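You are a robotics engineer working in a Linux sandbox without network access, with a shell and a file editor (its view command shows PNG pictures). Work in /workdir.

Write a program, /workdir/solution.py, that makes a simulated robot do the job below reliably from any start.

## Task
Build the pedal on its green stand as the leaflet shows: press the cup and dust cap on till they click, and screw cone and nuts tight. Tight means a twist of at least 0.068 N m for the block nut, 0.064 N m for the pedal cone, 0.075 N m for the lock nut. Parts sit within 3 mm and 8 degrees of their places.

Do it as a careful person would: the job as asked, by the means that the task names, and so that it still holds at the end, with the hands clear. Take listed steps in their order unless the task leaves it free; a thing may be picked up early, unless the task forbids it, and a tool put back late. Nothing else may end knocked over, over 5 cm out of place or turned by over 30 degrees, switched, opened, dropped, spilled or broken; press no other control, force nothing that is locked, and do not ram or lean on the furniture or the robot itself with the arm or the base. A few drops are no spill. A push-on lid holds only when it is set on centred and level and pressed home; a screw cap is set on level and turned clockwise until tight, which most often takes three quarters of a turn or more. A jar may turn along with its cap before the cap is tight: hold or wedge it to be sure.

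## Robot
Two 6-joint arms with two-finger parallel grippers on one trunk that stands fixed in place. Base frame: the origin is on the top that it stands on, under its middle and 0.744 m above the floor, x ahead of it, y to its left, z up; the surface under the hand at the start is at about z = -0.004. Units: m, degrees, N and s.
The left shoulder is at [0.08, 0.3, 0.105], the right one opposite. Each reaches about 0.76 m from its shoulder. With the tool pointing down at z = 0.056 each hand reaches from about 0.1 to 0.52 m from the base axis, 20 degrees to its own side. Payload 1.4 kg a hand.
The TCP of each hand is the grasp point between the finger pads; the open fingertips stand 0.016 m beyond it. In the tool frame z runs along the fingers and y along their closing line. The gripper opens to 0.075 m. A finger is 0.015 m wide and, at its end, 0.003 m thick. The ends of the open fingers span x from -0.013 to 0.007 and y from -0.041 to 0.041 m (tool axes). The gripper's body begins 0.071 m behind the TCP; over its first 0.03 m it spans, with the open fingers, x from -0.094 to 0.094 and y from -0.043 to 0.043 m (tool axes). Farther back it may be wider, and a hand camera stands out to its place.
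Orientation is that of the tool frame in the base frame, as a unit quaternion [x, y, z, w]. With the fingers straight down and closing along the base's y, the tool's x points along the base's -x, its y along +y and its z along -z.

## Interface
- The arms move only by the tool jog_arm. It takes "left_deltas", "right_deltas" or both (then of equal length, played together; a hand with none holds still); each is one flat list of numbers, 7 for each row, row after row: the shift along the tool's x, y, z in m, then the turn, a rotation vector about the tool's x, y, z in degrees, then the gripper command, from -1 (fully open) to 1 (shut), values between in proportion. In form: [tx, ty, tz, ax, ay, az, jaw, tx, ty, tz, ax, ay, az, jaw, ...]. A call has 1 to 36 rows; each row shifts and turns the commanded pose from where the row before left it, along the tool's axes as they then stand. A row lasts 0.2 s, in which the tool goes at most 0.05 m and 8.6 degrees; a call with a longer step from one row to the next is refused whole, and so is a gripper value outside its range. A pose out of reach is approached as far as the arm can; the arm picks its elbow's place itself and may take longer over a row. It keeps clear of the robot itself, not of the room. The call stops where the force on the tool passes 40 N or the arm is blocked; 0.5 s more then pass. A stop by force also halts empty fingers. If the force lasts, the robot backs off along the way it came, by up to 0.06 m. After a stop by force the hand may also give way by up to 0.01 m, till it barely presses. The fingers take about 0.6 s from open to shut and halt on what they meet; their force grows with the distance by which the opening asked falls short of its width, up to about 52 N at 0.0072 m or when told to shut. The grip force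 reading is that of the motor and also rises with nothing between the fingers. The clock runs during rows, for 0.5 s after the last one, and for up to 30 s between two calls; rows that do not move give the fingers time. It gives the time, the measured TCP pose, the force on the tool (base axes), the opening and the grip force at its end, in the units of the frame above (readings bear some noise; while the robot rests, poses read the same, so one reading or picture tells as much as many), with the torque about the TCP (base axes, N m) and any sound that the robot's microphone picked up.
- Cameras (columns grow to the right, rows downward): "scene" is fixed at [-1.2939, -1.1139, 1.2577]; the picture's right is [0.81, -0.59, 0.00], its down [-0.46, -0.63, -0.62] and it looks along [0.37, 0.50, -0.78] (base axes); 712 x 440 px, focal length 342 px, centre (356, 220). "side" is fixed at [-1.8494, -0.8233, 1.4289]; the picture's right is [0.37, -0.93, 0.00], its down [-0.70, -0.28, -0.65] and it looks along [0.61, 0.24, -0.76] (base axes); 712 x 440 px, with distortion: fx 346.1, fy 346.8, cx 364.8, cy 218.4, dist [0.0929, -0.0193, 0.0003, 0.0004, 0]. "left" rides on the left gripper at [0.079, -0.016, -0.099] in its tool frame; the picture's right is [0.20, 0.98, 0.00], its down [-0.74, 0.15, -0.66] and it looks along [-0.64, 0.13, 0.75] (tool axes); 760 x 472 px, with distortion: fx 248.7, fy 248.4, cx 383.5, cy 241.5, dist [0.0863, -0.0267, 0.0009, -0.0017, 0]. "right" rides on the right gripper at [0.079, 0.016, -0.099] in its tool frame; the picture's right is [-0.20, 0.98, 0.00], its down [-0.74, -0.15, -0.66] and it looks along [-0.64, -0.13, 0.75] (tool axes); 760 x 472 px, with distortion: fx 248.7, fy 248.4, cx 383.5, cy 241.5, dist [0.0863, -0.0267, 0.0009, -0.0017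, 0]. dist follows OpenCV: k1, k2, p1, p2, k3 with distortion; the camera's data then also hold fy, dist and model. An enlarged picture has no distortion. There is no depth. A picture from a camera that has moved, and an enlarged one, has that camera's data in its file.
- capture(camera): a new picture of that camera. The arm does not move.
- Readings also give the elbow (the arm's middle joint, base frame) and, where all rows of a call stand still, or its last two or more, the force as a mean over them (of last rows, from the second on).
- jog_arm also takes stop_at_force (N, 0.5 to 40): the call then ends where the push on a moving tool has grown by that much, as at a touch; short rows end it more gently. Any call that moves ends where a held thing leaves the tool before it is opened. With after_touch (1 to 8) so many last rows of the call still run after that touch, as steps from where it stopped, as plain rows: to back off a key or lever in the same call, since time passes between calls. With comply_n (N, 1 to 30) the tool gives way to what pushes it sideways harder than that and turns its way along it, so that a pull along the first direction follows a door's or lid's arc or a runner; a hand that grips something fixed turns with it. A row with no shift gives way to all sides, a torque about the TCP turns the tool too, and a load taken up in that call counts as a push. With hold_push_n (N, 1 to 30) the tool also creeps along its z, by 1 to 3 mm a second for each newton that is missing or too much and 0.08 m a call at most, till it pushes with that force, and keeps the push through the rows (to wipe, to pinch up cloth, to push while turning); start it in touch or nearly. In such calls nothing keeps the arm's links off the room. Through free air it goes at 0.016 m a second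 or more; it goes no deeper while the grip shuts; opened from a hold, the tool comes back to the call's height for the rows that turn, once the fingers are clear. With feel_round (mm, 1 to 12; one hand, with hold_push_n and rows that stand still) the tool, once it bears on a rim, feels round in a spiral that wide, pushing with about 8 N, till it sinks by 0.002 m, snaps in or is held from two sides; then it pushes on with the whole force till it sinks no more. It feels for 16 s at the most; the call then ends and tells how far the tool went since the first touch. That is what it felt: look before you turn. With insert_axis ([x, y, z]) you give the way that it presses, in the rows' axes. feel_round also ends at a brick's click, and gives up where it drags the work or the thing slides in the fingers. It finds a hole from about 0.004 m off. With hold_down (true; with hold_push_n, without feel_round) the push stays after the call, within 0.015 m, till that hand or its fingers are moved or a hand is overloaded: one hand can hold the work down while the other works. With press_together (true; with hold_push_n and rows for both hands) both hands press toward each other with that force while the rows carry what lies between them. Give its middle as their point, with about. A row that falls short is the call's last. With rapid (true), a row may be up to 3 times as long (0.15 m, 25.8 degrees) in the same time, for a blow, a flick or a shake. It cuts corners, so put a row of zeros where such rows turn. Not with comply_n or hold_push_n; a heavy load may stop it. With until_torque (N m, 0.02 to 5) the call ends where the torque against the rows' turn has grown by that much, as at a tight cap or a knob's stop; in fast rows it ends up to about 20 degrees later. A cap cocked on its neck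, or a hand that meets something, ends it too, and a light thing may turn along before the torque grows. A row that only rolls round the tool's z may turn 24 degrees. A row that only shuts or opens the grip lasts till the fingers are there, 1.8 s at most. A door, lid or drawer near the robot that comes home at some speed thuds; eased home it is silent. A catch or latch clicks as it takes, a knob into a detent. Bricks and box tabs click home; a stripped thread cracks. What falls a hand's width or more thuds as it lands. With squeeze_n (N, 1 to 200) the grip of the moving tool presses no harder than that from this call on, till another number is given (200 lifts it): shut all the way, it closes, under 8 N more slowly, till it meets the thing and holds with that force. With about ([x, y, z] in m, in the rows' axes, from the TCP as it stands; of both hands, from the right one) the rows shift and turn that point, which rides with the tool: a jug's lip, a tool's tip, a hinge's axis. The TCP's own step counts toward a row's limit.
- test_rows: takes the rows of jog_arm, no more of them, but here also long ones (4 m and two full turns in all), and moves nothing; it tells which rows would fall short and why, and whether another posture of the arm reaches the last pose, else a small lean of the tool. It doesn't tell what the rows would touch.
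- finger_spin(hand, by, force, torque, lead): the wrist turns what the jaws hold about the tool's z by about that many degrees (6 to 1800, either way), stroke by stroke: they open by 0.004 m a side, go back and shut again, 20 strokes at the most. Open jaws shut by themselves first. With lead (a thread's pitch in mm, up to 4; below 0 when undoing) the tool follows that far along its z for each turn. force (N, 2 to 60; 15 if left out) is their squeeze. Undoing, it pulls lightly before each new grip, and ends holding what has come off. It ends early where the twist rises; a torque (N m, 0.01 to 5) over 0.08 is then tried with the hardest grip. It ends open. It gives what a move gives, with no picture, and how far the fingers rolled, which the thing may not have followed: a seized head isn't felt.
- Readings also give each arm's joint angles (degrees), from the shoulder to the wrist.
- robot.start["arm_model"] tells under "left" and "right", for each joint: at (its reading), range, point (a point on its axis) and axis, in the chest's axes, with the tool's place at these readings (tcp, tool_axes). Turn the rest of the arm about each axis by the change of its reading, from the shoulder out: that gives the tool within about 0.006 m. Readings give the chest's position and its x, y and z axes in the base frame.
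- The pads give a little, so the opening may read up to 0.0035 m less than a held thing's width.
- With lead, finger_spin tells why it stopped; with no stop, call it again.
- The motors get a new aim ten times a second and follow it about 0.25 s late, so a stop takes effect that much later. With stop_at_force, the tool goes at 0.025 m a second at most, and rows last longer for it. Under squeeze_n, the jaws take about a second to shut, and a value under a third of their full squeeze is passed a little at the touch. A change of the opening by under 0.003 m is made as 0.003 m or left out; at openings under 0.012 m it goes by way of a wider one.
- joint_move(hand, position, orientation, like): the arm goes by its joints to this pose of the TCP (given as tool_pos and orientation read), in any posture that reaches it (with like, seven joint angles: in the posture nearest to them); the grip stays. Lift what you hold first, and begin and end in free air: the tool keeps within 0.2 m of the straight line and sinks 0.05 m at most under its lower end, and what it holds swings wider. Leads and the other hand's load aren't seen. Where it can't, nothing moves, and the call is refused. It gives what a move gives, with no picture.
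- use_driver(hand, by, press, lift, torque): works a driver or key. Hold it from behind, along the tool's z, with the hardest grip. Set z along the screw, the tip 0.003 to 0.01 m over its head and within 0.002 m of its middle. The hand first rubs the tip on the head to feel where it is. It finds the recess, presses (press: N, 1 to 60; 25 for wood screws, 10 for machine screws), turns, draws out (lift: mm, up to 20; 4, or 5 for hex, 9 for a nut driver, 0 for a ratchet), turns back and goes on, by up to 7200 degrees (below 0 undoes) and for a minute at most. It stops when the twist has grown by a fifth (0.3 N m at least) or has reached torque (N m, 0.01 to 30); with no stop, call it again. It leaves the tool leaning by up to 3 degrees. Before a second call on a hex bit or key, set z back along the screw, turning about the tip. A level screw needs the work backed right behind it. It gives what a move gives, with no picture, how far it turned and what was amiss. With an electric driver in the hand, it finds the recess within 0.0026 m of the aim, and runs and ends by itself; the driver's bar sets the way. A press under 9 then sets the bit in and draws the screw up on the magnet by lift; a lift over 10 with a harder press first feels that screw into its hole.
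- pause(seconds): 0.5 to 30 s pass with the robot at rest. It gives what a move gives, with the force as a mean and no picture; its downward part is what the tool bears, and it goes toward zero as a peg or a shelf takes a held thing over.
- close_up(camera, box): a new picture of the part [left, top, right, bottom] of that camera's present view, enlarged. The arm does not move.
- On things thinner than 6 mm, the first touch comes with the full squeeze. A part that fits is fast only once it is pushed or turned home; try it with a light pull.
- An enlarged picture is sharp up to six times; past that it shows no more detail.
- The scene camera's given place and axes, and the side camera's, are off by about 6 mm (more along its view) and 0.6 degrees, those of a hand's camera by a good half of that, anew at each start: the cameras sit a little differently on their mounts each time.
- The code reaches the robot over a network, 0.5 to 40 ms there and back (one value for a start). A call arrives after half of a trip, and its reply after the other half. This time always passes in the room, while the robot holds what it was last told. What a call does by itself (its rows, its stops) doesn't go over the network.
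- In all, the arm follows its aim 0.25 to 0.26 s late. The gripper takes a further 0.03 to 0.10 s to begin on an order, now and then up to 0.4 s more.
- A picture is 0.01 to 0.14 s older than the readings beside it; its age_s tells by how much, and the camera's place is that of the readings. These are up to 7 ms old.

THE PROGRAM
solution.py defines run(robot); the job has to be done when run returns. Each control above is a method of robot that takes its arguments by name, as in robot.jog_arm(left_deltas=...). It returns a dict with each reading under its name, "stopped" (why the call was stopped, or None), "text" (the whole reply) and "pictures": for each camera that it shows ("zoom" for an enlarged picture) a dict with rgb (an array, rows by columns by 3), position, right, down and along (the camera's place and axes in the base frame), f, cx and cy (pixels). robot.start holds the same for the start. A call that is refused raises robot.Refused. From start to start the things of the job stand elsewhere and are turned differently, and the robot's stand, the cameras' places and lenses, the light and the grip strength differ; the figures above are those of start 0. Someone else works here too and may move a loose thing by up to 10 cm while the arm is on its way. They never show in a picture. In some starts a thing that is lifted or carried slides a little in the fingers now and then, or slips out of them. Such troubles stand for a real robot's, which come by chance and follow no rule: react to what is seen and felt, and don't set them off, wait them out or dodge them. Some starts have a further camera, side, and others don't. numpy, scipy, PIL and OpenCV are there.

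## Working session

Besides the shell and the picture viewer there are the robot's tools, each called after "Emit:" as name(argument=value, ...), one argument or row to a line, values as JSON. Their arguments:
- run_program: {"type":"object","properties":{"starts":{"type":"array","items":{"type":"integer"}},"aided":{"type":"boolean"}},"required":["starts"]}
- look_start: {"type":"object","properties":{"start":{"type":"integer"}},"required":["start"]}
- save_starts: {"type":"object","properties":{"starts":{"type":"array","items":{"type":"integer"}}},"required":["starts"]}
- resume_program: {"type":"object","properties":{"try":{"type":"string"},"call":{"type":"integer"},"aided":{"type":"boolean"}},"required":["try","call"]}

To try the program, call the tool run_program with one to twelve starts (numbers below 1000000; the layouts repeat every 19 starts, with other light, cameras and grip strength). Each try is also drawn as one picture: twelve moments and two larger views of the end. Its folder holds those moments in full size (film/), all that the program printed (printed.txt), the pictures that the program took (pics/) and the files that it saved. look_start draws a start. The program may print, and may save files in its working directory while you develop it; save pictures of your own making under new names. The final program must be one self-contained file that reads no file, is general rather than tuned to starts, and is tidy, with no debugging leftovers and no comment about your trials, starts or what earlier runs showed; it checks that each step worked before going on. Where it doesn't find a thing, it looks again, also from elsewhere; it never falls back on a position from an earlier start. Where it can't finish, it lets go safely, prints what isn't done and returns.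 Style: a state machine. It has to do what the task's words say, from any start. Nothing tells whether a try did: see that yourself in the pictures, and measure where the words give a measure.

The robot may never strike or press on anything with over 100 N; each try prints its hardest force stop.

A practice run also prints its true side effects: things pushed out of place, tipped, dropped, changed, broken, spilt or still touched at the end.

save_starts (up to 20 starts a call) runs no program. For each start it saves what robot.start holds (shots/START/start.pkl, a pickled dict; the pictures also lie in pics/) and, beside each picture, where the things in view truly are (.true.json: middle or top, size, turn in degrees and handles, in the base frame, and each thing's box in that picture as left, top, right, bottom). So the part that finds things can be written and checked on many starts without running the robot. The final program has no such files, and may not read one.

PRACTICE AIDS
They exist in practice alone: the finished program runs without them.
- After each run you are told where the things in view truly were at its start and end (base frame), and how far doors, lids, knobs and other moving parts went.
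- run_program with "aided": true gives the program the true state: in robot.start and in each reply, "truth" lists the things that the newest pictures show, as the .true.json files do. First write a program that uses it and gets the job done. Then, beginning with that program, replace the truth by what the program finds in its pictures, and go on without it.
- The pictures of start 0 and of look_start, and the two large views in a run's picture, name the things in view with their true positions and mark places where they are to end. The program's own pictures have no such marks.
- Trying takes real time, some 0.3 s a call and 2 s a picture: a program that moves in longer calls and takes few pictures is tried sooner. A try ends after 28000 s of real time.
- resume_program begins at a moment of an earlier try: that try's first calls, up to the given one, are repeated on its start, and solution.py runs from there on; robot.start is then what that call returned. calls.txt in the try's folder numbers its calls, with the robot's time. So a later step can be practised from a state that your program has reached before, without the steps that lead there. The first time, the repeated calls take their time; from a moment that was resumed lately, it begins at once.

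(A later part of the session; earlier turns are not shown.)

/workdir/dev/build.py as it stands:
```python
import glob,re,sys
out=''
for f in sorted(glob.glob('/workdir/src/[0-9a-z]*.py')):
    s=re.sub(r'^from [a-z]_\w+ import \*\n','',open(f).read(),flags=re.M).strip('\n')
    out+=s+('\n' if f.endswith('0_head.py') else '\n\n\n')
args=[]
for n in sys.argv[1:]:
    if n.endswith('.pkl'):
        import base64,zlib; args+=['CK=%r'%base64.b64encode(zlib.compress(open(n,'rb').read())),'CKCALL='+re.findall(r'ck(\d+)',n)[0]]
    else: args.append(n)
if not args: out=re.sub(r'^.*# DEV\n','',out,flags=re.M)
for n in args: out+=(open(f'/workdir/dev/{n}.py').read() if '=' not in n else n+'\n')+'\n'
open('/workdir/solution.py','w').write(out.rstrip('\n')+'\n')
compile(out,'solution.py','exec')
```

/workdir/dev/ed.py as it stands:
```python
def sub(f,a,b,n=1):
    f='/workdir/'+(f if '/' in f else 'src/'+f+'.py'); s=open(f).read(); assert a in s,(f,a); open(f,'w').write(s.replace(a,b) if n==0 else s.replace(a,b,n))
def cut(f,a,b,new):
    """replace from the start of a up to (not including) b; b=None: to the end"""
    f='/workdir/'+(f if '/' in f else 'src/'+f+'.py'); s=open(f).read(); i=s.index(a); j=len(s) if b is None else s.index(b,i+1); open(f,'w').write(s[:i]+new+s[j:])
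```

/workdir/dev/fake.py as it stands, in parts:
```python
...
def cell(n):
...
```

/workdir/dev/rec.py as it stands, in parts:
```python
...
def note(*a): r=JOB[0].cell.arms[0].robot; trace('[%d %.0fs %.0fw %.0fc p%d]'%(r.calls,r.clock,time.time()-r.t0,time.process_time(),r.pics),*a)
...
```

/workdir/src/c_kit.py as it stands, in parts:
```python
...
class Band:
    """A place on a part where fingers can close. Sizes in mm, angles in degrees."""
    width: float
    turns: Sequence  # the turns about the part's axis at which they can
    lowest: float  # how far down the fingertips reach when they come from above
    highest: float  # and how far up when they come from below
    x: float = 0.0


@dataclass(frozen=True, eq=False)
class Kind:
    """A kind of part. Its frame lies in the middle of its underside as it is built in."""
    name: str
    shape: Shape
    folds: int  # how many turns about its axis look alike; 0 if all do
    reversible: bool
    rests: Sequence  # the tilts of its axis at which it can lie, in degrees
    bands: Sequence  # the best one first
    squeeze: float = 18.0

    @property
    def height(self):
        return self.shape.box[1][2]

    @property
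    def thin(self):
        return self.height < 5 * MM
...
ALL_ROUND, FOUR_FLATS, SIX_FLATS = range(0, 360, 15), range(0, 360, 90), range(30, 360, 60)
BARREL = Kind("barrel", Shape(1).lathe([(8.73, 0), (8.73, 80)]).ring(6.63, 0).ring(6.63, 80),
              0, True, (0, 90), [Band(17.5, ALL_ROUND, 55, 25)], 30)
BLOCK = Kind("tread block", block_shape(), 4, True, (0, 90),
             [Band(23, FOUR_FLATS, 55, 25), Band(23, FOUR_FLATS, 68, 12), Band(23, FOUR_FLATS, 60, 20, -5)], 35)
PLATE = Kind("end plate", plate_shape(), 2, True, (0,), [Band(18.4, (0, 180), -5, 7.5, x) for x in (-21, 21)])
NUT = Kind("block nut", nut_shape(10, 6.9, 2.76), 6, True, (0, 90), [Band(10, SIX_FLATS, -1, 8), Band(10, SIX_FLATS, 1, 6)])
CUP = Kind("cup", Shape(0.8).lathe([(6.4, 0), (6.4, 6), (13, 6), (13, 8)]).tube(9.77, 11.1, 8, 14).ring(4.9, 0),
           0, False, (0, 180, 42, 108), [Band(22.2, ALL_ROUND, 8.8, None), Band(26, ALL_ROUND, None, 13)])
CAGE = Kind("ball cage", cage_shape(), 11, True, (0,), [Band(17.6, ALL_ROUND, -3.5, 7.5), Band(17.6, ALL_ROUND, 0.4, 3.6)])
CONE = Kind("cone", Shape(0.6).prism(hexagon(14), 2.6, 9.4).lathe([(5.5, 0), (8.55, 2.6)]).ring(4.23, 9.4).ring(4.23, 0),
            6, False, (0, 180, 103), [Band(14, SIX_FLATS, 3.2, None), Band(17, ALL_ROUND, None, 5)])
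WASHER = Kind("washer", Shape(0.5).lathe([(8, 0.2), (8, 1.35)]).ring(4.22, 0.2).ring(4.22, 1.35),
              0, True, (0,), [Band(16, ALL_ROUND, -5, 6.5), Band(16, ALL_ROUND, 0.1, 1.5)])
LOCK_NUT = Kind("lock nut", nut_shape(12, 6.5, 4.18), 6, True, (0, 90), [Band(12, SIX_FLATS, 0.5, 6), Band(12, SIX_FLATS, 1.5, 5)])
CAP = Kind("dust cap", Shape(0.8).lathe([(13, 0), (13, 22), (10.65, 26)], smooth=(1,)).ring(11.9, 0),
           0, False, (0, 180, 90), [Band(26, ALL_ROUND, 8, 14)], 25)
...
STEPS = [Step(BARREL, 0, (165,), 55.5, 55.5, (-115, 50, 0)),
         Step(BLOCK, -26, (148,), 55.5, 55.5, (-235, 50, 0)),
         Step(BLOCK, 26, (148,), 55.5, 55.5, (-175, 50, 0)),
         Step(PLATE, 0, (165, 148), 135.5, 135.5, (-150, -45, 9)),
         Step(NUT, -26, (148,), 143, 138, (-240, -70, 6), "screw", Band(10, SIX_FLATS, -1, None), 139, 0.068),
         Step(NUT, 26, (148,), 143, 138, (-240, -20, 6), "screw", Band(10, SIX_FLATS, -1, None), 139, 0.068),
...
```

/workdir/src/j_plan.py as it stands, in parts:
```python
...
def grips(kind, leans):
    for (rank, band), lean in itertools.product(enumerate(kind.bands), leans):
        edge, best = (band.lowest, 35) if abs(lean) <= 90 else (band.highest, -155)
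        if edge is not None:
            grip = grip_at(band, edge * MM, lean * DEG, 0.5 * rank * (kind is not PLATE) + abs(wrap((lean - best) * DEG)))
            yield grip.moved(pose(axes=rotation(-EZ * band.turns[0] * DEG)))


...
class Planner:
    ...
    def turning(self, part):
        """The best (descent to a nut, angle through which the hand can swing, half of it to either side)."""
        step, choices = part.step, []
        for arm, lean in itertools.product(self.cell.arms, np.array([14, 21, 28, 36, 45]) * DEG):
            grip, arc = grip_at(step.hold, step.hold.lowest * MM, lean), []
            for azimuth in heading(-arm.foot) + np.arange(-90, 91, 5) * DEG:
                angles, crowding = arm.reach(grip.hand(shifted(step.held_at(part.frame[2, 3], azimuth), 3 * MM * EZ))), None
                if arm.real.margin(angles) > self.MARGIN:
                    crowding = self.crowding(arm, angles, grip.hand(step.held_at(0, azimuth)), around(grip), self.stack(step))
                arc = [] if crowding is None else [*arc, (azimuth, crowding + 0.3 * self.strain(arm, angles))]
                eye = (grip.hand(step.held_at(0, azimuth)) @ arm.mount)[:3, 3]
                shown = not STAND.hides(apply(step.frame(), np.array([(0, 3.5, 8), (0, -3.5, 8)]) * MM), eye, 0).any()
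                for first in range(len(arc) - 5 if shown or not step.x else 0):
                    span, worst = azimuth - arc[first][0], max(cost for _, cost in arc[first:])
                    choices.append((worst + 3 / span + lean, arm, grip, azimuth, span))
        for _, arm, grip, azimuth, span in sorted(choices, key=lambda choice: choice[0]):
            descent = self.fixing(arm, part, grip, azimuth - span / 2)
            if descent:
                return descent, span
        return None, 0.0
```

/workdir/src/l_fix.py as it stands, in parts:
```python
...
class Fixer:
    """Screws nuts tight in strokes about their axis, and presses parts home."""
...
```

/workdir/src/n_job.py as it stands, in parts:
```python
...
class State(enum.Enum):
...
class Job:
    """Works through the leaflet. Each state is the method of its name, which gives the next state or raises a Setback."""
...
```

```bash
cd /workdir && cat src/k_skill.py src/i_gauge.py
```

```text
from j_plan import *


# ---------------------------------------------------------------- handling parts

AT_PART = np.diag([1, 1, 1, 0.02, 0.02, 0.02])
CLICKS = "click", "snap"


class Handler:
    """Picks parts up, regrips them and threads them on, guided by both hand cameras."""

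    def __init__(self, cell, gauge):
        self.cell, self.gauge = cell, gauge

    def shows(self, arm, part):
        """Whether a part shows about where it is thought to be."""
        if self.gauge.inspect(arm, part):
            return True
        part.doubt = part.doubt + (slip(part, 2) if part.holder else resting_doubt(part.kind, part.frame, 7 * MM))
        self.gauge.loosen(arm, 2)
        return self.gauge.inspect(arm, part)

    def take(self, part, descent):
        """Comes up to a part in stages, with a look after each, and closes the fingers on it."""
        arm, grip, way = descent.arm, descent.grip, descent.way
        arm.set_opening(descent.opening if part.holder else arm.WIDEST)
        self.cell.enter(descent)
        self.gauge.loosen(arm, 3 if part.holder else 0)
        clear = (apply(part.place, part.shape.corners) @ way).max() - (apply(grip.hand(part.place), TIP_CORNERS) @ way).min()
        for gap, tolerance in ((clear + 8 * MM, 2 * MM), (2 * MM, 1.5 * MM)):
            if not self.shows(arm, part):
                if not part.holder:
                    part.lose()
                raise Setback(f"the {part.kind.name} is not where it was")
            arm.set_opening(descent.opening)
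            goal = shifted(grip.hand(part.place), min(gap, (arm.hand - grip.hand(part.place))[:3, 3] @ way) * way)
            arm.glide(goal)
            arm.settle(goal, apply(goal, PAD), AT_PART, tolerance)
        for attempt in range(4):
            self.gauge.inspect(arm, part)
            goal = grip.hand(part.place)
            if attempt == 3 or arm.miss(goal, apply(goal, PAD), AT_PART) < 0.8 * MM:
                break
            arm.settle(goal, apply(goal, PAD), AT_PART, 0.6 * MM)
        self.grasp(arm, part, grip)

    def grasp(self, arm, part, grip):
        frame = inverse(arm.hand) @ part.place
        arm.set_opening(0, squeeze_n=part.kind.squeeze)
        trace("  grasp", arm.side, difference(frame, grip.frame) / np.repeat([MM, DEG], 3), "width", arm.width, grip.width, arm.reply[arm.side + "_grip_force"])  # DEV
        if not arm.holds(grip.width):
            raise Setback(f"the fingers missed the {part.kind.name}")
        frame = shifted(frame, -EY * apply(frame, apply(inverse(grip.frame), PAD))[1])
        part.pass_to(arm, upright_grip(part.kind, Grip(frame, grip.band)).frame)
        part.band, part.doubt = grip.band, slip(part, 1.0)

    def check_hold(self, arm):
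        """Makes sure that the fingers still hold their part, and looks how it sits in them."""
        part = arm.part
        if not arm.holds(part.band.width * MM):
            raise Setback(f"the {part.kind.name} has left the fingers")
        part.doubt = part.doubt + slip(part, 1.0)
        seen = self.gauge.inspect(arm, part)  # DEV
        trace("  hold", seen, arm.width, part.frame[:3, 3] / MM, part.frame[:3, 2].round(3)); return  # DEV
        self.gauge.inspect(arm, part)

    def pick(self, part, descent):
        arm = descent.arm
        self.cell.park(arm.twin)
        self.take(part, descent)
        arm.glide(shifted(arm.hand, 14 * MM * EZ), 4 * MM, free=False)
        arm.back_out()
        self.check_hold(arm)

    def hand_over(self, part, angles, descent):
        giver, taker = part.holder, descent.arm
        self.cell.park(taker)
        self.cell.travel(giver, angles)
        self.check_hold(giver)
        self.take(part, descent)
        giver.way_out = -descent.way, giver.hand[:3, 3] - 30 * MM * descent.way
        giver.let_go(giver.width + 14 * MM)
        giver.back_out()
        taker.back_out()
        self.check_hold(taker)

    def set_down(self, part, descent):
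        arm, planned = descent.arm, part.frame
        self.cell.park(arm.twin)
        self.cell.enter(descent)
        self.check_hold(arm)
        hand = descent.grip.hand(descent.place) @ planned @ inverse(part.frame)
        arm.glide(shifted(hand, 8 * MM * EZ))
        arm.glide(shifted(hand, -2.5 * MM * EZ), 2 * MM, free=False)
        part.pass_to(None, descent.place)
        part.doubt = resting_doubt(part.kind, part.frame, 5 * MM)
        arm.let_go(arm.width + 8 * MM)
        arm.set_opening(descent.opening)
        arm.back_out()

    # threading on

    def post_watcher(self, arm, places):
        """Brings the other arm to where it is clear of a part held at the places, and sees the first from aside."""
        watcher, middle = arm.twin, places[0][:3, 3]
        hands = [place @ inverse(arm.part.frame) for place in places]
        sight = unit((hands[0] @ arm.mount)[:2, 3] - middle[:2])
        worker = [body for hand in hands if arm.reach(hand) is not None
                  for body in arm.hand_bodies(hand, arm.width) + arm.link_bodies(arm.reach(hand))]

        def cost(offsets, postures):
            distance = np.linalg.norm(offsets, axis=1)
            return (5 * distance + 2.5 * (np.abs(unit(offsets[:, :2]) @ sight) - 0.35) ** 2
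                    + 2 * (offsets[:, 2] / distance - 0.35) ** 2 + 0.05 * np.linalg.norm(postures - watcher.angles, axis=1))

        def full_cost(angles):
            camera = watcher.camera(watcher.real.forward(angles), self.cell.things()[2:] + worker[:7])
            points = visible_edges([(arm.part.shape, places[0])], camera.eye)[0]
            shown = camera.sees(points[points[:, 2] < middle[2] + 30 * MM]).mean()
            return cost(camera.eye[None] - middle, angles[None])[0] - 1.6 * min(shown, 0.55)

        watcher.set_opening(watcher.WIDEST)
        points = middle + np.array([(0, 0, -16), (14, 0, 0), (-14, 0, 0), (0, 14, 0), (0, -14, 0), (0, 0, 20)]) * MM
        postures = self.cell.viewpoints(watcher, points, cost, self.cell.furniture + worker[2:7], also=worker)
        self.cell.go_to_any(watcher, sorted(itertools.islice(postures, 40), key=full_cost)[self.cell.setbacks:])

    def measure(self, arm, sliding=0.25):
        arm.part.doubt = arm.part.doubt + slip(arm.part, sliding)
        return self.gauge.measure(arm.part, self.cell.arms)

    def hand_for(self, descent, place):
        """The hand's pose that has the held part at place, turned no more from the planned one than is needed."""
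        part, planned = descent.arm.part, descent.grip.hand(descent.place)[:3, :3]
        hand = place @ inverse(part.frame)
        if part.kind.swivels:
            axes = rotation(0.5 * rotation_vector(hand[:3, :3] @ planned.T) * (1, 1, 0)) @ planned
            return pose(place[:3, 3] - axes @ part.frame[:3, 3], axes)
        return hand if part.kind.keyed else turned(hand, EZ * wrap(heading(planned[:, 1]) - heading(hand[:3, 1])), place[:3, 3])

    def line_up(self, descent, place, weights, tolerance):
        """Brings the held part to a place in free air until the cameras see it there."""
        arm = descent.arm
        for attempt in range(8):
            goal = self.hand_for(descent, place)
            if norm(arm.part.place[:3, 3] - place[:3, 3]) > 4 * MM:
                arm.glide(goal, 5 * MM)
            arm.settle(goal, place[:3, 3], weights, 0.8 * tolerance)
            self.measure(arm)
            if arm.miss(self.hand_for(descent, place), place[:3, 3], weights) < tolerance * (1 + 0.15 * attempt):
                break

    def thread_on(self, descent, mouth, gaps):
        """Gets the held part past a mouth. The elbow alone makes the last move, so that it runs true."""
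        arm, part = descent.arm, descent.arm.part
        hand, jacobian = arm.real.jacobian(arm.angles)
        way = lever(part.place[:3, 3] - hand[:3, 3]) @ jacobian[:, 2]
        lean = 0.006 if part.kind.swivels else 0.015
        weights = np.diag([1, 1, 0.3, lean, lean, 0.03 if part.kind is PLATE else 0.006])
        weights[:2, 2] = -way[:2] / way[2]
        for gap in gaps:
            self.line_up(descent, nudged(mouth, way * gap / way[2]), weights, max(0.18 * gap, 0.45 * MM))
        arm.drive([arm.angles + np.eye(6)[2] * (mouth[2, 3] - 4 * MM - part.place[2, 3]) / way[2]], free=False)
        for attempt in range(5):
            trace("  entering")  # DEV
            seen, off = self.measure(arm, 0.6), part.place[:3, 3] - mouth[:3, 3]
            if seen and off[2] < -2 * MM and norm(off[:2]) < (4 * MM if part.kind in (BARREL, CAP) else 2.5 * MM):
                return True
            if attempt < 4:
                place = shifted(mouth, -4 * MM * EZ - 0.4 * MM * attempt * unit(off * (1, 1, 0)))
                arm.nudge(self.hand_for(descent, place), place[:3, 3], AT_PART, free=False)
        arm.glide(shifted(arm.hand, (mouth[2, 3] + 4 * MM - part.place[2, 3]) * EZ), 4 * MM, free=False)
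        self.measure(arm, 1.0)
        return False

    def lower(self, descent, place):
        """Slides the held part down in stages, each of which presses only lightly on whatever stops it."""
        arm, part = descent.arm, descent.arm.part
        for stage in itertools.count():
            goal = shifted(place, max(0.0, part.place[2, 3] - place[2, 3] - min(8 + 6 * stage, 20) * MM) * EZ)
            arm.glide(self.hand_for(descent, goal), 4 * MM, free=False)
            if goal[2, 3] == place[2, 3] or part.place[2, 3] > goal[2, 3] + 4 * MM:
                return

    def put_on(self, part, step, descent):
        """Threads the held part on, slides it down as far as it goes and lets go of it."""
        arm, planned = descent.arm, part.frame
        self.cell.park(arm.twin)
        self.cell.enter(descent)
        self.check_hold(arm)
        if norm(difference(part.frame, planned) / np.repeat([2.5 * MM, 9 * DEG], 3)) > 1 + part.kind.height / (40 * MM):
            raise Setback(f"the {part.kind.name} has slid in the fingers")
        self.post_watcher(arm, [step.frame((step.mouths[-1] + 3) * MM, descent.yaw), descent.place, part.place])
        self.measure(arm)
        for height in np.array(step.mouths) * MM:
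            mouth, gaps = step.frame(height, descent.yaw), np.array([8, 2.5]) * MM
            if height < step.mouths[0] * MM:
                self.lower(descent, shifted(mouth, 3 * MM * EZ))
                gaps = [1.5 * MM]
            if not (self.thread_on(descent, mouth, gaps) or any(self.thread_on(descent, mouth, gaps[-1:]) for _ in range(2))):
                raise Setback(f"the {part.kind.name} does not go on")
            trace("  entered True")  # DEV
        for attempt in range(6):
            self.lower(descent, shifted(descent.place, min(attempt, 2) * 0.8 * MM * level(2.4 * attempt) - 1 * MM * EZ))
            self.measure(arm, 0.6)
            if part.place[2, 3] < descent.place[2, 3] + 2.5 * MM:
                break
        self.gauge.teach(arm)
        part.build_in(step, part.place[2, 3], heading(part.place[:3, 0]))
        arm.let_go(arm.width + 8 * MM)
        arm.back_out()

    # checking

    def find_on_pedal(self, part, heights, arms):
        """Looks for a part at each of the heights on its rod or spindle in turn, and tells whether it shows."""
        yaw = heading(part.frame[:3, 0])
        for height in heights:
            part.frame = part.step.frame(height, yaw)
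            part.doubt = spread(np.array([0.6, 0.6, 0.7 if part.kind is CAGE else 2]) * MM, np.array([2, 2, 5]) * DEG)
            if self.gauge.measure(part, arms, part.kind.spins(10 * DEG) if part.kind is not PLATE else [HERE]) \
                    and part.frame[2, 3] > (part.step.seat - 3) * MM:
                return True
        part.frame = part.step.frame(heights[0], yaw)
        return False

    def look_down(self, part):
        """Brings a camera to where it looks steeply down on a part, from a side chosen by chance. Gives its arm."""
        points = part.frame[:3, 3] + np.array([(15, 0, 0), (-15, 0, 0), (0, 15, 0), (0, -15, 0), (0, 0, 25)]) * MM
        best = 0.15 * EZ + 0.07 * level(self.cell.random.uniform(0, 2 * np.pi))
        for arm in sorted(self.cell.arms, key=lambda arm: norm(arm.foot)):
            self.cell.park(arm.twin)
            arm.set_opening(arm.WIDEST)
            if self.cell.go_to_any(arm, self.cell.viewpoints(arm, points, lambda offsets, _: np.linalg.norm(offsets - best, axis=1),
                                                             self.cell.furniture)):
                return arm
        raise Setback(f"no camera gets a view of the {part.kind.name}")

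    def locate_built(self, part):
        """Measures a part that has been let go of on the pedal, and tells whether it is there."""
        heights = np.arange(part.step.rest * MM, part.frame[2, 3] + 2 * MM, 3 * MM) if part.frame[2, 3] > part.step.rest * MM \
            else [part.frame[2, 3]]
        trace("  released")  # DEV
        if part.kind is not CAGE and self.find_on_pedal(part, heights, self.cell.arms):
            return True
        return any(self.find_on_pedal(part, heights, [self.look_down(part)]) for _ in range(3))

    def sits_well(self, part):
        askew = part.kind.keyed and abs(wrap(heading(part.frame[:3, 0]), np.pi / 2)) > 5.5 * DEG
        return part.frame[2, 3] < (part.step.rest + 2.5) * MM and not askew
from h_cell import *


# ---------------------------------------------------------------- measuring

def slip(part, size):
    """The doubt about a held part that may have slid and turned between the pads."""
    carry, turn = lever(part.frame[:3, 3] - PAD), np.array([6, 9, 6] if part.kind.swivels else [1.2, 2, 1.2])
    return carry @ spread(size * np.array([1, 0.3, 1]) * MM, np.minimum(size * turn, 12) * DEG) @ carry.T


class Gauge:
    """A Kalman filter over the slack of both arms and the pose of one part, fed with close pictures."""
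    SLACK = spread(1.5 * MM, 0.35 * DEG)
    PLAY = 0.09 * DEG
    JITTER = spread(0.06 * MM, 0.02 * DEG)
    LEAST_SCORE = 0.36
    PIVOTS = (0, -10, 10, -20, 20, -32, 32, -45, 45)
    TIPS = np.array([(0, 0, 165), (-26, 0, 148), (26, 0, 148), (-26, 0, 122), (26, 0, 122)]) * MM

    def __init__(self, cell):
        self.cell = cell
        self.covariance = block_diag(self.SLACK, self.SLACK, self.SLACK)
        self.marks = {arm: -np.inf for arm in cell.arms}
        self.part = self.doubt = None

    def _slot(self, arm):
        return slice(0, 6) if arm is self.cell.arms[0] else slice(6, 12)

    def _carried(self, arm, frame):
        """How the state moves a frame that rides with an arm's hand."""
        rows = np.zeros((6, 18))
        if arm:
            rows[:, self._slot(arm)] = lever(frame[:3, 3] - arm.hand[:3, 3])
        return rows

    def _catch_up(self, part):
        """Allows for the arms' moves since the last picture, and for a new part or a new doubt about it."""
        if part and (part is not self.part or part.doubt is not self.doubt):
            self.covariance = block_diag(self.covariance[:12, :12], part.doubt)
        self.part = part
        for arm in self.cell.arms:
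            slot, kept = self._slot(arm), np.exp((self.marks[arm] - arm.travelled) / (250 * MM))
            play = arm.real.jacobian(arm.angles)[1] * self.PLAY * (kept < 1)
            self.covariance[slot] *= kept
            self.covariance[:, slot] *= kept
            self.covariance[slot, slot] += (1 - kept ** 2) * self.SLACK + play @ play.T + self.JITTER
            self.marks[arm] = arm.travelled

    def _fit(self, arm, view, bodies, guesses, rows, anchor):
        """Fits bodies at one of the guessed frames, which the state moves as rows tell."""
        view.frame = arm.hand @ arm.mount
        doubt = rows @ self.covariance @ rows.T + self.JITTER / 10
        carry = lever(guesses[0][:3, :3] @ anchor)[:3]
        reach = 3 * np.sqrt(np.linalg.eigvalsh(carry @ doubt @ carry.T)[-1]) / norm(apply(guesses[0], anchor) - view.eye)
        fit = best_fit(view, bodies, guesses, min(6 + reach * view.focal[0], 150), lambda _: doubt, 3, anchor)
        self.told = "%.2f/%d %s" % (fit.score, fit.count, "" if fit.info is None else (carry @ difference(fit.frame, fit.expected) / MM).round(1))  # DEV
        return fit if fit.count >= 25 else Fit(fit.frame)

    def _absorb(self, fit, rows):
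        doubt = rows @ self.covariance @ rows.T + self.JITTER / 10
        gain = self.covariance @ rows.T @ np.linalg.inv(doubt)
        change = gain @ difference(fit.frame, fit.expected)
        self.covariance = self.covariance - gain @ (doubt - np.linalg.inv(np.linalg.inv(doubt) + fit.info)) @ gain.T
        for arm in self.cell.arms:
            arm.slack = arm.slack + change[self._slot(arm)]
        self.part.frame = nudged(self.part.frame, change[12:])
        self.part.doubt = self.doubt = self.covariance[12:, 12:].copy()

    def _blockers(self, without):
        hands = [body for arm in self.cell.arms for body in arm.hand_bodies(arm.hand, arm.width)[:3]]
        return hands + [(part.shape, part.place) for part in self.cell.parts if part.frame is not None and part not in without]

    def _see_pedal(self, arm, view):
        built = [part for part in self.cell.parts if part.step and part.kind in (PLATE, CUP) and part is not self.part]
        bodies, rows = [(STAND, HERE), *((part.shape, part.frame) for part in built)], -self._carried(arm, HERE)
        view.blockers, view.ranging = self._blockers(built), bool(built) or abs(unit(view.eye[:2])[1]) > 0.5
        fit = self._fit(arm, view, bodies, [HERE], rows, self.TIPS.mean(axis=0))
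        trace("   pedal", view.n, arm.side, self.told)  # DEV
        if fit.score > 0.35:
            self._absorb(fit, rows)
        elif fit.count > 100:
            self.loosen(arm, 0.7)

    def _see_part(self, arm, view, variations):
        part = self.part
        view.blockers = [(STAND, HERE), *self._blockers([part])]
        rows = self._carried(part.holder, part.place) - self._carried(arm, part.place)
        rows[:, 12:] = np.kron(np.eye(2), part.holder.hand[:3, :3] if part.holder else np.eye(3))
        fit = self._fit(arm, view, [(part.shape, HERE)], [part.place @ each for each in variations], rows, part.shape.middle)
        trace("   part ", view.n, arm.side, self.told)  # DEV
        if arm is part.holder and fit.score < max(self.LEAST_SCORE, 0.75 * part.clarity):
            kept, self.covariance = self.covariance, self.covariance + block_diag(np.zeros((12, 12)), slip(part, 4))
            pivoted = [turned(part.place, arm.hand[:3, 1] * turn * DEG, apply(arm.hand, PAD)) for turn in self.PIVOTS]
            slid = self._fit(arm, view, [(part.shape, HERE)], pivoted, rows, part.shape.middle)
            trace("   slid?", view.n, arm.side, self.told)  # DEV
            if slid.merit > fit.merit + 0.08:
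                fit = slid
            else:
                self.covariance = kept
        if fit.score < self.LEAST_SCORE:
            return False
        part.frame = part.frame @ inverse(part.place) @ fit.expected
        part.clarity = fit.score if arm is part.holder else part.clarity
        self._absorb(fit, rows)
        return True

    def loosen(self, arm, size):
        """Adds to the doubt about where an arm is."""
        self._catch_up(self.part)
        self.covariance[self._slot(arm), self._slot(arm)] += size ** 2 * self.SLACK

    def inspect(self, arm, part, variations=(HERE,)):
        """Improves a part's pose with one arm's camera, and tells whether the part shows there."""
        self._catch_up(part)
        corners, slot = apply(part.place, part.shape.corners), self._slot(arm).start
        doubt = part.doubt[0, 0] + self.covariance[slot, slot] * (arm is not part.holder)
        view = arm.look(corners, border=arm.lens["f"] * (4 * MM + 3 * np.sqrt(doubt)) / norm(corners.mean(axis=0) - arm.camera().eye))
        view.ranging = part.shape.radius > 15 * MM or arm is not part.holder
        return self._see_part(arm, view, variations)

    def measure(self, part, arms, variations=(HERE,)):
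        """Improves the pose of a part on or over the pedal, and tells with which arms' cameras it shows."""
        self._catch_up(part)
        corners = apply(part.place, part.shape.corners[(part.shape.corners[:, 2] < 30 * MM) | bool(part.step)])
        arms = [arm for arm in arms if arm.faces(corners)]
        views = {arm: arm.look(np.vstack([corners, self.TIPS]), border=15) for arm in arms}
        seen = []
        for arm in sorted(arms, key=lambda arm: arm is not part.holder):
            if arm is not part.holder:
                self._see_pedal(arm, views[arm])
            views[arm].ranging = part.shape.radius > 15 * MM
            if self._see_part(arm, views[arm], variations):
                seen.append(arm)
        if part.holder in views:
            self._see_pedal(part.holder, views[part.holder])
        trace("  at", part.place[:3, 3] / MM, "lean", part.place[:2, 2] / DEG, "yaw", round(heading(part.place[:3, 0]) / DEG, 1), "in hand", part.frame[:3, 3] / MM, part.frame[:3, 2].round(3))  # DEV
        return seen

    def teach(self, arm):
        """Lets an arm's linkage take over what is known of its slack."""
        hand, carry, slot = arm.hand, lever(arm.camera().eye - arm.hand[:3, 3]), self._slot(arm)
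        arm.learn(arm.angles, hand @ arm.mount, np.linalg.inv(carry @ self.covariance[slot, slot] @ carry.T))
        arm.slack = difference(hand, arm.real.forward(arm.angles))
```

```bash
cd /workdir && cat src/f_arm.py; cat dev/go dev/st dev/plans.py
```

```text
from e_kin import *


# ---------------------------------------------------------------- one arm

class Setback(Exception):
    """A step that did not work out and may be tried again."""


class Arm:
    """Moves one arm to true poses, in spite of its friction and of the flaws in its readings."""
    WIDEST = 75 * MM
    HIGH = np.array([0, -20, 80, 85, 90, 0]) * DEG
    PARKED = np.array([18, -20, 80, 85, 90, 0]) * DEG
    STEP_SCATTER = np.array([0.12, 0.25, 0.25, 0.15, 0.15, 0.15]) * DEG
    SLACK = spread(0.7 * MM, 0.12 * DEG)
    STIFFNESS = np.array([80, 80, 80, 10, 10, 10])
    LIMIT_MARGIN = 2 * DEG

    def __init__(self, robot, side):
        self.robot, self.side = robot, side
        self.outward = 1 if side == "left" else -1
        self.told = self.drawn = self.real = Linkage(robot.start, side)
        self.sightings = []
        self.slack = np.zeros(6)
        self.travelled = 0.0
        self.lag = np.outer([-1, 1], [0.35, 0.6, 0.8, 0.9, 0.65, 0.65]) * DEG
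        self.opening = self.WIDEST
        self.part = self.twin = self.way_out = None
        self.sounds = []
        self._take(robot.start)
        self.aim, self.adrift = self.angles, True
        self.lens = robot.start["pictures"][side]
        self.told_eye = apply(inverse(self.hand), self.lens["position"])
        axes = Rotation.from_matrix(np.transpose([self.lens[k] for k in ("right", "down", "along")])).as_matrix()
        self.mount = pose(np.array([79, -16 * self.outward, -99]) * MM, self.hand[:3, :3].T @ axes)
        self.links = [Shape(50).lathe([(radius, -radius), (radius, norm(link) / MM + radius)])
                      for radius, link in zip(LINK_RADII, np.diff(self.told.points[1:5], axis=0))]

    def _take(self, reply):
        self.reply = reply
        self.angles = self.told.read(reply, self.side)
        self.width = reply[self.side + "_gripper_width"]
        self.sounds += [str(reply["heard"])] if reply.get("heard") else []

    # where it is

    @property
    def hand(self):
        return nudged(self.real.forward(self.angles), self.slack)

    @property
    def foot(self):
        return self.real.points[0]

    def reach(self, hand, seed=None):
        """The motor angles for a true pose of the hand, or None."""
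        if seed is None:
            seed = np.array([0, 20, 85, 45, 90, 0]) * DEG
            wrist = apply(hand, np.array([-44, 0, -166]) * MM)
            seed[0] = wrap(heading(self.real.forward(seed)[:3, 3] - self.foot) - heading(wrist - self.foot))
            seed[5] = -heading(self.real.forward(seed)[:3, :3].T @ hand[:3, 0])
        angles = self.real.solve(nudged(hand, -self.slack), seed)
        return angles if self.real.margin(angles) > self.LIMIT_MARGIN else None

    def hand_bodies(self, hand, width):
        fingers = [(shape, hand @ pose(EY * side * width / 2)) for side, shape in FINGERS.items()]
        return [*fingers, (PALM, hand), (CAMERA_CASE, hand @ self.mount)]

    def load(self, hand):
        return [(self.part.shape, hand @ self.part.frame)] if self.part else []

    def link_bodies(self, angles):
        points = self.real.chain(angles)[1]
        return [(shape, pose(a, upright(b - a))) for shape, a, b in zip(self.links, points[1:], points[2:])]

    def bodies(self):
        return self.hand_bodies(self.hand, self.width) + self.load(self.hand) + self.link_bodies(self.angles)

    def learn(self, angles, camera, information):
        """Takes in where the camera truly is at these motor angles; information is that of its pose."""
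        to_hand = lever((camera @ inverse(self.mount))[:3, 3] - camera[:3, 3])
        covariance = to_hand @ np.linalg.inv(information + np.eye(6)) @ to_hand.T + self.SLACK
        self.sightings.append((angles, camera, covariance))
        self.recalibrate()

    def recalibrate(self):
        self.real = self.drawn.calibrated([(angles, camera @ inverse(self.mount), covariance)
                                           for angles, camera, covariance in self.sightings])
        self.slack = np.zeros(6)

    # moving

    def command(self, aims, openings=None, **options):
        """Sends the motors through aims, a row or more for each. Tells why the call stopped early, if it did."""
        rows, most = [], np.array([48 * MM, 8.3 * DEG]) * (3 if options.get("rapid") else 1)
        for aim, opening in zip(aims, [self.opening] * len(aims) if openings is None else openings):
            aim = np.clip(aim, self.told.limits[:, 0] + 0.5 * DEG, self.told.limits[:, 1] - 0.5 * DEG)
            for count in itertools.count(1):
                frames = [self.told.forward(angles) for angles in np.linspace(self.aim, aim, count + 1)]
                steps = np.array([difference(inverse(a) @ b, HERE) for a, b in zip(frames, frames[1:])])
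                if (np.linalg.norm(steps.reshape(-1, 2, 3), axis=2) < most).all():
                    break
            jaw = np.clip(1 - 2 * opening / self.WIDEST, -1, 1)
            rows += [[*step[:3], *step[3:] / DEG, jaw] for step in steps]
            self.travelled += sweep(aim - self.aim) + 0.1 * MM
            self.aim, self.opening = aim, opening
        for first in range(0, len(rows), 36):
            deltas = {self.side + "_deltas": np.ravel(rows[first:first + 36]).tolist()}
            self._take(self.robot.jog_arm(**deltas, **options))
            if self.reply["stopped"]:
                self.twin._take(self.reply)
                for arm in (self, self.twin):
                    arm.aim, arm.adrift = arm.angles, True
                return self.reply["stopped"]
        return None

    def leading(self, path):
        """Aims that lead each joint along path by the lag that its friction causes, and each joint's last way."""
        aims, way = [], np.zeros(6)
        for before, angles in zip([self.angles, *path], path):
            way = np.clip(way + (angles - before) / (0.04 * DEG), -1, 1)
            aims.append(angles + (self.lag[0] * (1 - way) + self.lag[1] * (1 + way)) / 2)
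        return aims, way

    def drive(self, path, free=True):
        """Goes through the motor angles of path; in free air it learns the joints' lag from where it ends."""
        aims, way = self.leading(path)
        brisk = sweep(path[-1] - [self.angles, *path][-2]) > 15 * MM
        stopped = self.command(aims + aims[-1:] * (3 if brisk and free else 1))
        if stopped:
            raise Setback(f"the {self.side} arm was stopped: {stopped}")
        lag = self.aim - self.angles
        for joint in np.nonzero(free & (np.abs(way) == 1) & (np.abs(lag) < 2.2 * DEG))[0]:
            row = int(way[joint] > 0)
            self.lag[row, joint] += np.clip(0.2 * (lag[joint] - self.lag[row, joint]), -0.07 * DEG, 0.07 * DEG)

    def line(self, start, end, seed, pace):
        """Motor angles that take the hand straight from start to end by pace a row, or None."""
        twist, path = difference(end, start), []
        count = int(max(norm(twist[:3]), 0.15 * norm(twist[3:])) / pace) + 1
        for k in range(1, count + 1):
            path.append(self.reach(nudged(start, twist * k / count), path[-1] if path else seed))
            if path[-1] is None:
                return None
        return path

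    def glide(self, hand, pace=10 * MM, free=True):
        path = self.line(self.hand, hand, self.angles, pace)
        if path is None:
            raise Setback(f"the {self.side} arm cannot reach")
        self.drive(path, free)

    def nudge(self, hand, point, weights, free=True):
        """One small move toward a pose, by those joints that spoil least with their scatter at the point."""
        carry = weights @ lever(point - self.hand[:3, 3])
        error, effects = carry @ difference(hand, self.hand), carry @ self.real.jacobian(self.angles)[1]
        choices = []
        for used in itertools.product((0, 1), repeat=6):
            columns = effects * used
            step = np.linalg.solve(columns.T @ columns + 1e-5 * np.eye(6), columns.T @ error)
            if any(used):
                choices.append((norm(columns @ step - error) ** 2 + norm(columns * self.STEP_SCATTER) ** 2, step))
        self.drive([self.angles + min(choices, key=lambda choice: choice[0])[1]], free)

    def miss(self, hand, point, weights):
        return norm(weights @ lever(point - self.hand[:3, 3]) @ difference(hand, self.hand))

    def settle(self, hand, point, weights, tolerance, tries=6):
        for _ in range(tries):
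            if self.miss(hand, point, weights) < tolerance:
                break
            self.nudge(hand, point, weights)

    def rest(self):
        self._take(self.robot.pause(seconds=0.5))

    def let_go(self, opening):
        """Eases the joints, so that the hand does not spring aside, and opens the fingers."""
        eased = self.leading([self.angles])[0][0]
        self.command([eased] * 3, [self.opening, opening, opening])

    def back_out(self):
        """Leaves a tight place along the straight way by which the hand came in."""
        if self.way_out:
            way, end = self.way_out
            lengths = np.arange((end - self.hand[:3, 3]) @ way, 0, -4 * MM)
            path = next(filter(None, (self.line(self.hand, shifted(self.hand, length * way), self.angles, 8 * MM)
                                      for length in lengths)), None)
            if path:
                self.drive(path, free=False)
            self.way_out = None

    def take_bearings(self):
        """In free air, makes the robot's commanded pose agree with the aim that is kept here."""
        frame = self.told.forward(self.aim)
        self._take(self.robot.joint_move(hand=self.side, position=frame[:3, 3].tolist(),
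                                         orientation=Rotation.from_matrix(frame[:3, :3]).as_quat().tolist(),
                                         like=np.insert(self.aim / DEG, 2, 0).tolist()))
        self.adrift = False

    def set_opening(self, opening, **options):
        if opening != self.opening or options:
            self.command([self.aim] * 2, [opening] * 2, **options)

    def holds(self, width):
        return -4 * MM < self.width - width < 0.16 * width + 0.5 * MM

    # seeing

    def camera(self, hand=None, blockers=()):
        hand = self.hand if hand is None else hand
        return Camera(self.lens, hand @ self.mount, [*self.hand_bodies(hand, self.width)[:3], *blockers])

    def faces(self, points):
        camera = self.camera()
        return camera.inside(camera.project(points)).any() and norm(points.mean(axis=0) - camera.eye) < 0.33

    def _picture(self, points, border):
        if points is None:
            return self.robot.capture(camera=self.side)["pictures"][self.side]
        camera = self.camera()
        pixels = np.clip(camera.project(points), 0, camera.size)
        low, high = pixels.min(axis=0), pixels.max(axis=0)
        size = camera.size * np.clip(((high - low + 2 * border) / camera.size).max(), 1 / 6, 0.7)
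        corner = np.clip((low + high - size) / 2, 0, camera.size - size)
        return self.robot.close_up(camera=self.side, box=[int(v) for v in (*corner, *(corner + size))])["pictures"]["zoom"]

    def look(self, points=None, blockers=(), border=12):
        """A picture with the arm at rest, enlarged around the points if any are given."""
        for _ in range(3):
            picture = self._picture(points, border)
            if norm(apply(self.told.forward(self.angles), self.told_eye) - picture["position"]) < 0.6 * MM:
                break
            trace("   crept", (apply(self.told.forward(self.angles), self.told_eye) - picture["position"]) / MM)  # DEV
            self.rest()
        camera = self.camera(blockers=blockers)
        return View(picture, camera.frame, camera.blockers)
#!/bin/bash
# go SECONDS "N seed trouble" "N seed trouble": two stand-in runs
export OMP_NUM_THREADS=1 OPENBLAS_NUM_THREADS=1; cd /workdir/dev; T=$1; shift
for a in "$@"; do n=${a%% *}; timeout $T python3 sim.py $a > /tmp/s$n.txt 2>&1 & done; wait
for a in "$@"; do n=${a%% *}; ./st sim$n; tail -1 /tmp/s$n.txt | sed 's/np.float64//g' | cut -c1-500; done
#!/usr/bin/env python3
"""st RUN..: one line per step: states with their durations, setbacks, sounds"""
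import sys,re,glob
for pat in sys.argv[1:]:
  for d in sorted(glob.glob('/workdir/runs/'+pat)):
    print('#',d.split('/')[-1]); out='';t0=None;seen=set();L=open(d+'/log.txt').read().split('\n');last=''
    for i,l in enumerate(L):
        m=re.match(r'\[(\d+) (\d+)s (\d+)w (\d+)c p(\d+)\] (.*)',l)
        if m:
            t=int(m[2]); w=m[6]; last=l.split(']')[0]+']'
            if t0 is not None: out+='%d'%(t-t0); t0=None
            if w.startswith('== NEXT'): print(w[13:],out,last); out=''
            elif w.startswith('== DECIDE'): pass
            elif w.startswith('=='): out+=' '+w.split()[1].lower()[:5]; t0=t
            else: out+=' <%s p%s>'%(re.sub(r"SETBACK \w+ |Setback\(|\)$|'",'',w)[:75],m[5])
        elif l.startswith('  !!'): out+='!'+('snap' if 'snap' in l else 'thud' if 'thud' in l else 'left' if 'left the tool' in l else l[5:70])+' '
        elif l.startswith('SIM'): out+='{%s}'%l[4:22]
        elif re.match(r'[\w.]*(Error|error|Refused|StopIt)',l) and l not in seen: seen.add(l); print('\n'.join(x[:170] for x in L[i-7:i+1] if '^^' not in x))
    print(out[:600],last)
"""plans.py n..: planners alone on the saved layouts"""
from fake import *
def lean(g): return round(np.degrees(np.arctan2(-g.frame[0,2],-g.frame[2,2])))
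for n in map(int,sys.argv[1:]):
    c=cell(n); P=Planner(c); out=[]
    for s in STEPS:
        t=time.time(); parts=[p for p in c.parts if p.kind is s.kind and not p.step]; b=P.building(parts[0],s); txt=''
        p,d=P.fetching(parts,b)
        for k in range(4):
            if d is None: txt+='NOPICK'; break
            txt+='%s%d(%.1f)'%(d.arm.side[0],lean(d.grip),d.cost); a=d.arm; g=upright_grip(p.kind,d.grip); p.pass_to(a,g.frame); p.band=g.band
            if P.delivering(p,s): break
            m=P.handing(a,p,grip_of(p),b)
            if m: txt+=' H>'; d=m[1]; continue
            e=P.setting_down(a,p,grip_of(p),b); txt+=' S>' if e else ' s>'; e=e or P.setting_down(a,p,grip_of(p))
            if e is None: txt+='NOSET'; break
            p.pass_to(None,e.place); p,d=P.fetching([p],b)
        else: txt+='LOOP'
        p.pass_to(None,s.frame(s.rest*MM)); p.step=s
        if s.fixing=='screw': d,span=P.turning(p); txt+=' T:'+('NONE' if d is None else '%s%d/%d'%(d.arm.side[0],lean(d.grip),span/DEG+.5))
        if s.fixing=='press': d=P.pressing(p); txt+=' P:'+('NONE' if d is None else '%s%d'%(d.arm.side[0],lean(d.grip)))
        p.frame=s.frame(); t=time.time()-t; out.append('%s %s%s'%(s.kind.name.split()[-1],txt,' %.0fs'%t if t>15 else ''))
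    print(n,' | '.join(out),flush=True)
```

```bash
cd /workdir && sed -i 's/np.array(\[(0, 3.5, 8), (0, -3.5, 8)\])/np.array([(0, 3.5, 10.5), (0, -3.5, 10.5)])/' src/j_plan.py && cd dev && export OMP_NUM_THREADS=1 OPENBLAS_NUM_THREADS=1 && (timeout 560 python3 plans.py 11 0 1 2 4 5 > /tmp/p1.txt 2>&1 & timeout 560 python3 plans.py 6 7 10 14 15 16 > /tmp/p2.txt 2>&1; wait); cat /tmp/p1.txt /tmp/p2.txt
```

```text
11 barrel l42(0.5) | block l50(0.7) | block l42(0.4) | plate l35(1.0) | nut l35(0.1) T:l28/135 | nut l35(0.5) T:l21/125 | cup r35(0.0) P:l20 | cage r35(0.6) | cone r35(0.0) T:l28/130 | washer r35(0.3) | nut l35(0.1) T:l28/120 | cap r-150(0.1) H>l35(0.8) P:l20 22s
0 barrel l35(0.2) | block l35(3.0) | block l60(3.5) | plate l8(1.1) H>r-145(0.9) | nut l35(0.1) T:l14/100 | nut l35(0.1) T:l21/140 | cup r42(0.8) P:l20 | cage r35(0.6) | cone l35(0.0) T:l21/120 | washer l35(0.2) | nut l35(0.1) T:l28/130 | cap r80(1.9) P:l20
1 barrel l35(0.2) | block r60(0.5) | block l35(2.8) | plate l8(1.0) H>r-138(0.9) | nut l35(0.1) T:l14/105 | nut l35(0.1) T:l21/140 | cup r42(0.2) P:l20 | cage l35(0.6) | cone l35(0.0) T:l21/130 | washer l35(0.2) | nut l35(0.1) T:l21/120 | cap l35(0.0) P:l20
2 barrel l35(0.2) | block r50(0.6) | block l35(2.8) | plate l8(1.0) H>r-138(0.9) | nut l35(0.1) T:l14/120 | nut l35(0.1) T:l21/150 | cup r42(0.2) P:l12 | cage l35(0.6) | cone l35(0.1) T:l14/130 | washer l35(0.2) | nut l35(0.1) T:l21/130 | cap r42(1.1) P:l20
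4 barrel l42(0.5) | block l50(1.1) | block l42(0.4) | plate l27(1.2) | nut l35(0.3) T:l28/130 | nut l35(0.4) T:l14/135 | cup l35(0.1) P:l20 | cage l35(0.6) | cone l35(0.0) T:l21/140 | washer l35(0.3) | nut l35(0.1) T:l21/130 | cap l35(0.2) P:l20
5 barrel l35(0.2) | block l50(3.3) | block l60(3.6) | plate l8(1.1) H>r-138(0.9) | nut l35(0.1) T:l21/130 | nut l35(0.2) T:l21/135 | cup r42(0.2) P:l20 | cage l35(0.6) | cone l35(0.1) T:l21/120 | washer l35(0.2) | nut l35(0.1) T:l28/130 | cap l35(0.0) P:l20
6 barrel l35(0.4) | block l60(1.1) | block l-120(2.2) | plate l35(1.1) | nut l35(0.1) T:l28/125 | nut l35(0.4) T:l21/115 | cup l35(0.3) P:l20 | cage l35(0.7) | cone r35(0.1) T:l28/130 | washer l35(0.3) | nut r35(0.1) T:l28/120 | cap r35(0.1) P:l20
7 barrel l35(0.2) | block r60(0.5) | block l35(3.0) | plate l8(1.1) H>r-130(1.4) | nut l35(0.1) T:l21/135 | nut l35(0.2) T:l21/140 | cup r35(0.1) P:l20 | cage l35(0.6) | cone l35(0.1) T:l21/130 | washer l35(0.2) | nut l35(0.1) T:l21/120 | cap l35(0.0) P:l20
10 barrel l35(0.2) | block l35(2.7) | block l35(2.9) | plate l8(1.1) H>r-138(0.9) | nut l35(0.1) T:l21/135 | nut l35(0.2) T:l21/140 | cup r42(0.4) P:l20 | cage l35(0.6) | cone l35(0.1) T:l21/130 | washer l35(0.2) | nut l35(0.1) T:l21/120 | cap l35(0.0) P:l20
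14 barrel l35(0.4) | block l35(2.8) | block l125(3.5) H>r-130(1.0) 20s | plate l8(1.3) H>r-145(0.9) | nut l35(0.1) T:l14/110 | nut l35(0.1) T:l21/140 | cup l35(0.1) P:l20 | cage l35(0.6) | cone l35(0.0) T:l21/130 | washer l35(0.3) | nut l35(0.1) T:l21/120 | cap l35(0.0) P:l20
15 barrel l35(0.2) | block r60(0.5) | block l35(2.9) | plate l0(1.0) H>r-130(1.1) | nut l35(0.1) T:l21/140 | nut l35(0.1) T:l21/150 | cup l-165(1.6) H>r42(1.1) P:l20 21s | cage l35(0.6) | cone l35(0.1) T:l21/130 | washer l35(0.2) | nut l35(0.1) T:l21/130 | cap r125(1.7) H>l27(1.1) P:l20
16 barrel l35(0.4) | block r60(0.7) | block l50(0.7) | plate l35(1.2) | nut l35(0.1) T:l28/120 | nut l35(0.2) T:l21/105 | cup r35(0.2) P:r28 | cage r35(0.6) | cone r35(0.1) T:l28/120 | washer l35(0.3) | nut r35(0.1) T:l36/120 | cap r35(0.3) P:l28
```

```bash
cd /workdir && python3 - <<'E'
import sys; sys.path.insert(0,'dev')
from ed import *
sub('src/c_kit.py','''    x: float = 0.0


@dataclass(frozen=True, eq=False)
class Kind''','''    x: float = 0.0
    cost: float = 0.0  # how much less sure the hold is


@dataclass(frozen=True, eq=False)
class Kind''')
sub('src/c_kit.py','    bands: Sequence  # the best one first\n','    bands: Sequence\n')
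sub('src/c_kit.py','Band(23, FOUR_FLATS, 68, 12), Band(23, FOUR_FLATS, 60, 20, -5)]','Band(23, FOUR_FLATS, 68, 12, cost=0.5), Band(23, FOUR_FLATS, 60, 20, -5, 1)]')
sub('src/c_kit.py','''(0,), [Band(18.4, (0, 180), -5, 7.5, x) for x in (-21, 21)])''','''(0,),
             [Band(18.4, (0, 180), -under, 2.5 + under, x, cost) for under, cost in ((5, 0), (-0.2, 3)) for x in (-21, 21)])''')
sub('src/c_kit.py','(0, 90), [Band(10, SIX_FLATS, -1, 8), Band(10, SIX_FLATS, 1, 6)])','(0, 90),\n           [Band(10, SIX_FLATS, -1, 8), Band(10, SIX_FLATS, 1, 6, cost=0.5)])')
sub('src/c_kit.py','Band(26, ALL_ROUND, None, 13)]','Band(26, ALL_ROUND, None, 13, cost=0.5)]')
sub('src/c_kit.py','(0,), [Band(17.6, ALL_ROUND, -3.5, 7.5), Band(17.6, ALL_ROUND, 0.4, 3.6)])','(0,),\n            [Band(17.6, ALL_ROUND, -3.5, 7.5), Band(17.6, ALL_ROUND, 0.4, 3.6, cost=0.5)])')
sub('src/c_kit.py','Band(17, ALL_ROUND, None, 5)]','Band(17, ALL_ROUND, None, 5, cost=0.5)]')
sub('src/c_kit.py','Band(16, ALL_ROUND, 0.1, 1.5)]','Band(16, ALL_ROUND, 0.1, 1.5, cost=0.5)]')
sub('src/c_kit.py','(0, 90), [Band(12, SIX_FLATS, 0.5, 6), Band(12, SIX_FLATS, 1.5, 5)])','(0, 90),\n                [Band(12, SIX_FLATS, 0.5, 6), Band(12, SIX_FLATS, 1.5, 5, cost=0.5)])')
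sub('src/j_plan.py','for (rank, band), lean in itertools.product(enumerate(kind.bands), leans):','for band, lean in itertools.product(kind.bands, leans):')
sub('src/j_plan.py','0.5 * rank * (kind is not PLATE) + abs','band.cost + abs')
E
cat > dev/short.py <<'E'
def tweak(job,robot):
    job.steps=[s for s in STEPS if s.kind not in (CONE,LOCK_NUT)]
    object.__setattr__(STEPS[9],'seat',145)
    parity=int(abs(robot.start['left_tool_pos'][0])*1e4)%2
    screw,twist,press,check,nxt=Fixer.screw,Fixer.twist,Fixer.press,Job.check,Job.next_step
    N=[0]
    stroke=Fixer.stroke
    def stroke2(self,*a):
        N[0]+=1; t=stroke(self,*a)
        if N[0]>1: t[-1]=9
        return t
    def screw2(self,part):
        if N[0]: return
        try: screw(self,part)
        except Setback as e:
            if 'get tight' not in str(e): raise
    def press2(self,part):
        if part.kind is CAP:
            side=(parity+self.cell.setbacks)%2; note('cap press side' if side else 'cap press top')
            object.__setattr__(part.step,'hold',Band(26,ALL_ROUND,8,None) if side else Band(0,ALL_ROUND,27,None))
        press(self,part)
    def check2(self): return State.NEXT_STEP if self.part.kind is WASHER else check(self)
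    def next2(self):
        keep=self.part.frame; r=nxt(self)
        if self.part.kind is NUT: self.part.frame=keep
        return r
    Fixer.stroke,Fixer.screw,Fixer.press,Job.check,Job.next_step=stroke2,screw2,press2,check2,next2
    Job.PATIENCE=6
E
python3 dev/build.py rec short WALL_LIMIT=4500 && cd dev && ./go 500 "2 1 0" "15 2 0"
```

```text
# sim2
barrel  set_u126 find841 pick19 put_o29 check0 [428 1015s 235w 234c p192]
tread block  pick38 put_o26 check0 pick36 put_o25 check0 [551 1140s 254w 253c p234]
tread block  pick21 put_o31 check0 [600 1192s 264w 263c p254]
end plate  pick26 put_o0 regri27 put_o53 check0 [696 1298s 291w 290c p286]
block nut  pick20 put_o17 check0 fix65 [775 1400s 309w 307c p314]
block nut  pick18 put_o19 check0 fix8 [817 1445s 321w 320c p335]
 find621 <the cup is nowhere to be seen p449> recov4 find [1075 2070s 458w 457c p449]
# sim15
barrel  set_u124 find59 pick36 put_o51 check0 [203 270s 56w 56c p84]
tread block  pick33 put_o31 check0 [265 334s 67w 67c p104]
tread block  pick32 put_o0 regri24 put_o34 check0 [337 424s 90w 89c p130]
end plate  pick23 put_o0 regri23 put_o37 check0 [407 507s 112w 112c p158]
block nut  pick22 put_o33 check0 fix69 [513 631s 131w 131c p192]
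block nut  pick32 put_o17 check0 fix6 [573 686s 145w 144c p215]
cup  pick35 put_o0 regri24 put_o34 check0 fix!snap 24 <the cup does not show on the pedal p248> recov3 check22 fix32 <the cup does not show on the pedal p259> recov6 check0 fix27 [752 893s 199w 198c p268]
ball cage  pick34 put_o19 check11 [810 957s 213w 213c p287]
washer  pick18 put_o16 check0 [842 991s 224w 224c p303]
dust cap  pick27 put_o0 regri43 put_o37 check0 fix0 <cap press top p335>!snap  [968 1126s 264w 263c p342]
 finis9 <END p342> [977 1135s 264w 263c p342]
clock 1134.9000000000829 wall 263.90058183670044 [('barrel', (55.5), False), ('tread block', (55.5), False), ('tread block', (55.5), False), ('end plate', (135.5), False), ('block nut', (142.0), False), ('block nut', (143.0), False), ('cup', (132.0), True), ('ball cage', (141.0), False), ('cone', (5.0), False), ('washer', (154.6), False), ('lock nut', (6.0), False), ('dust cap', (140.2), True)]
```

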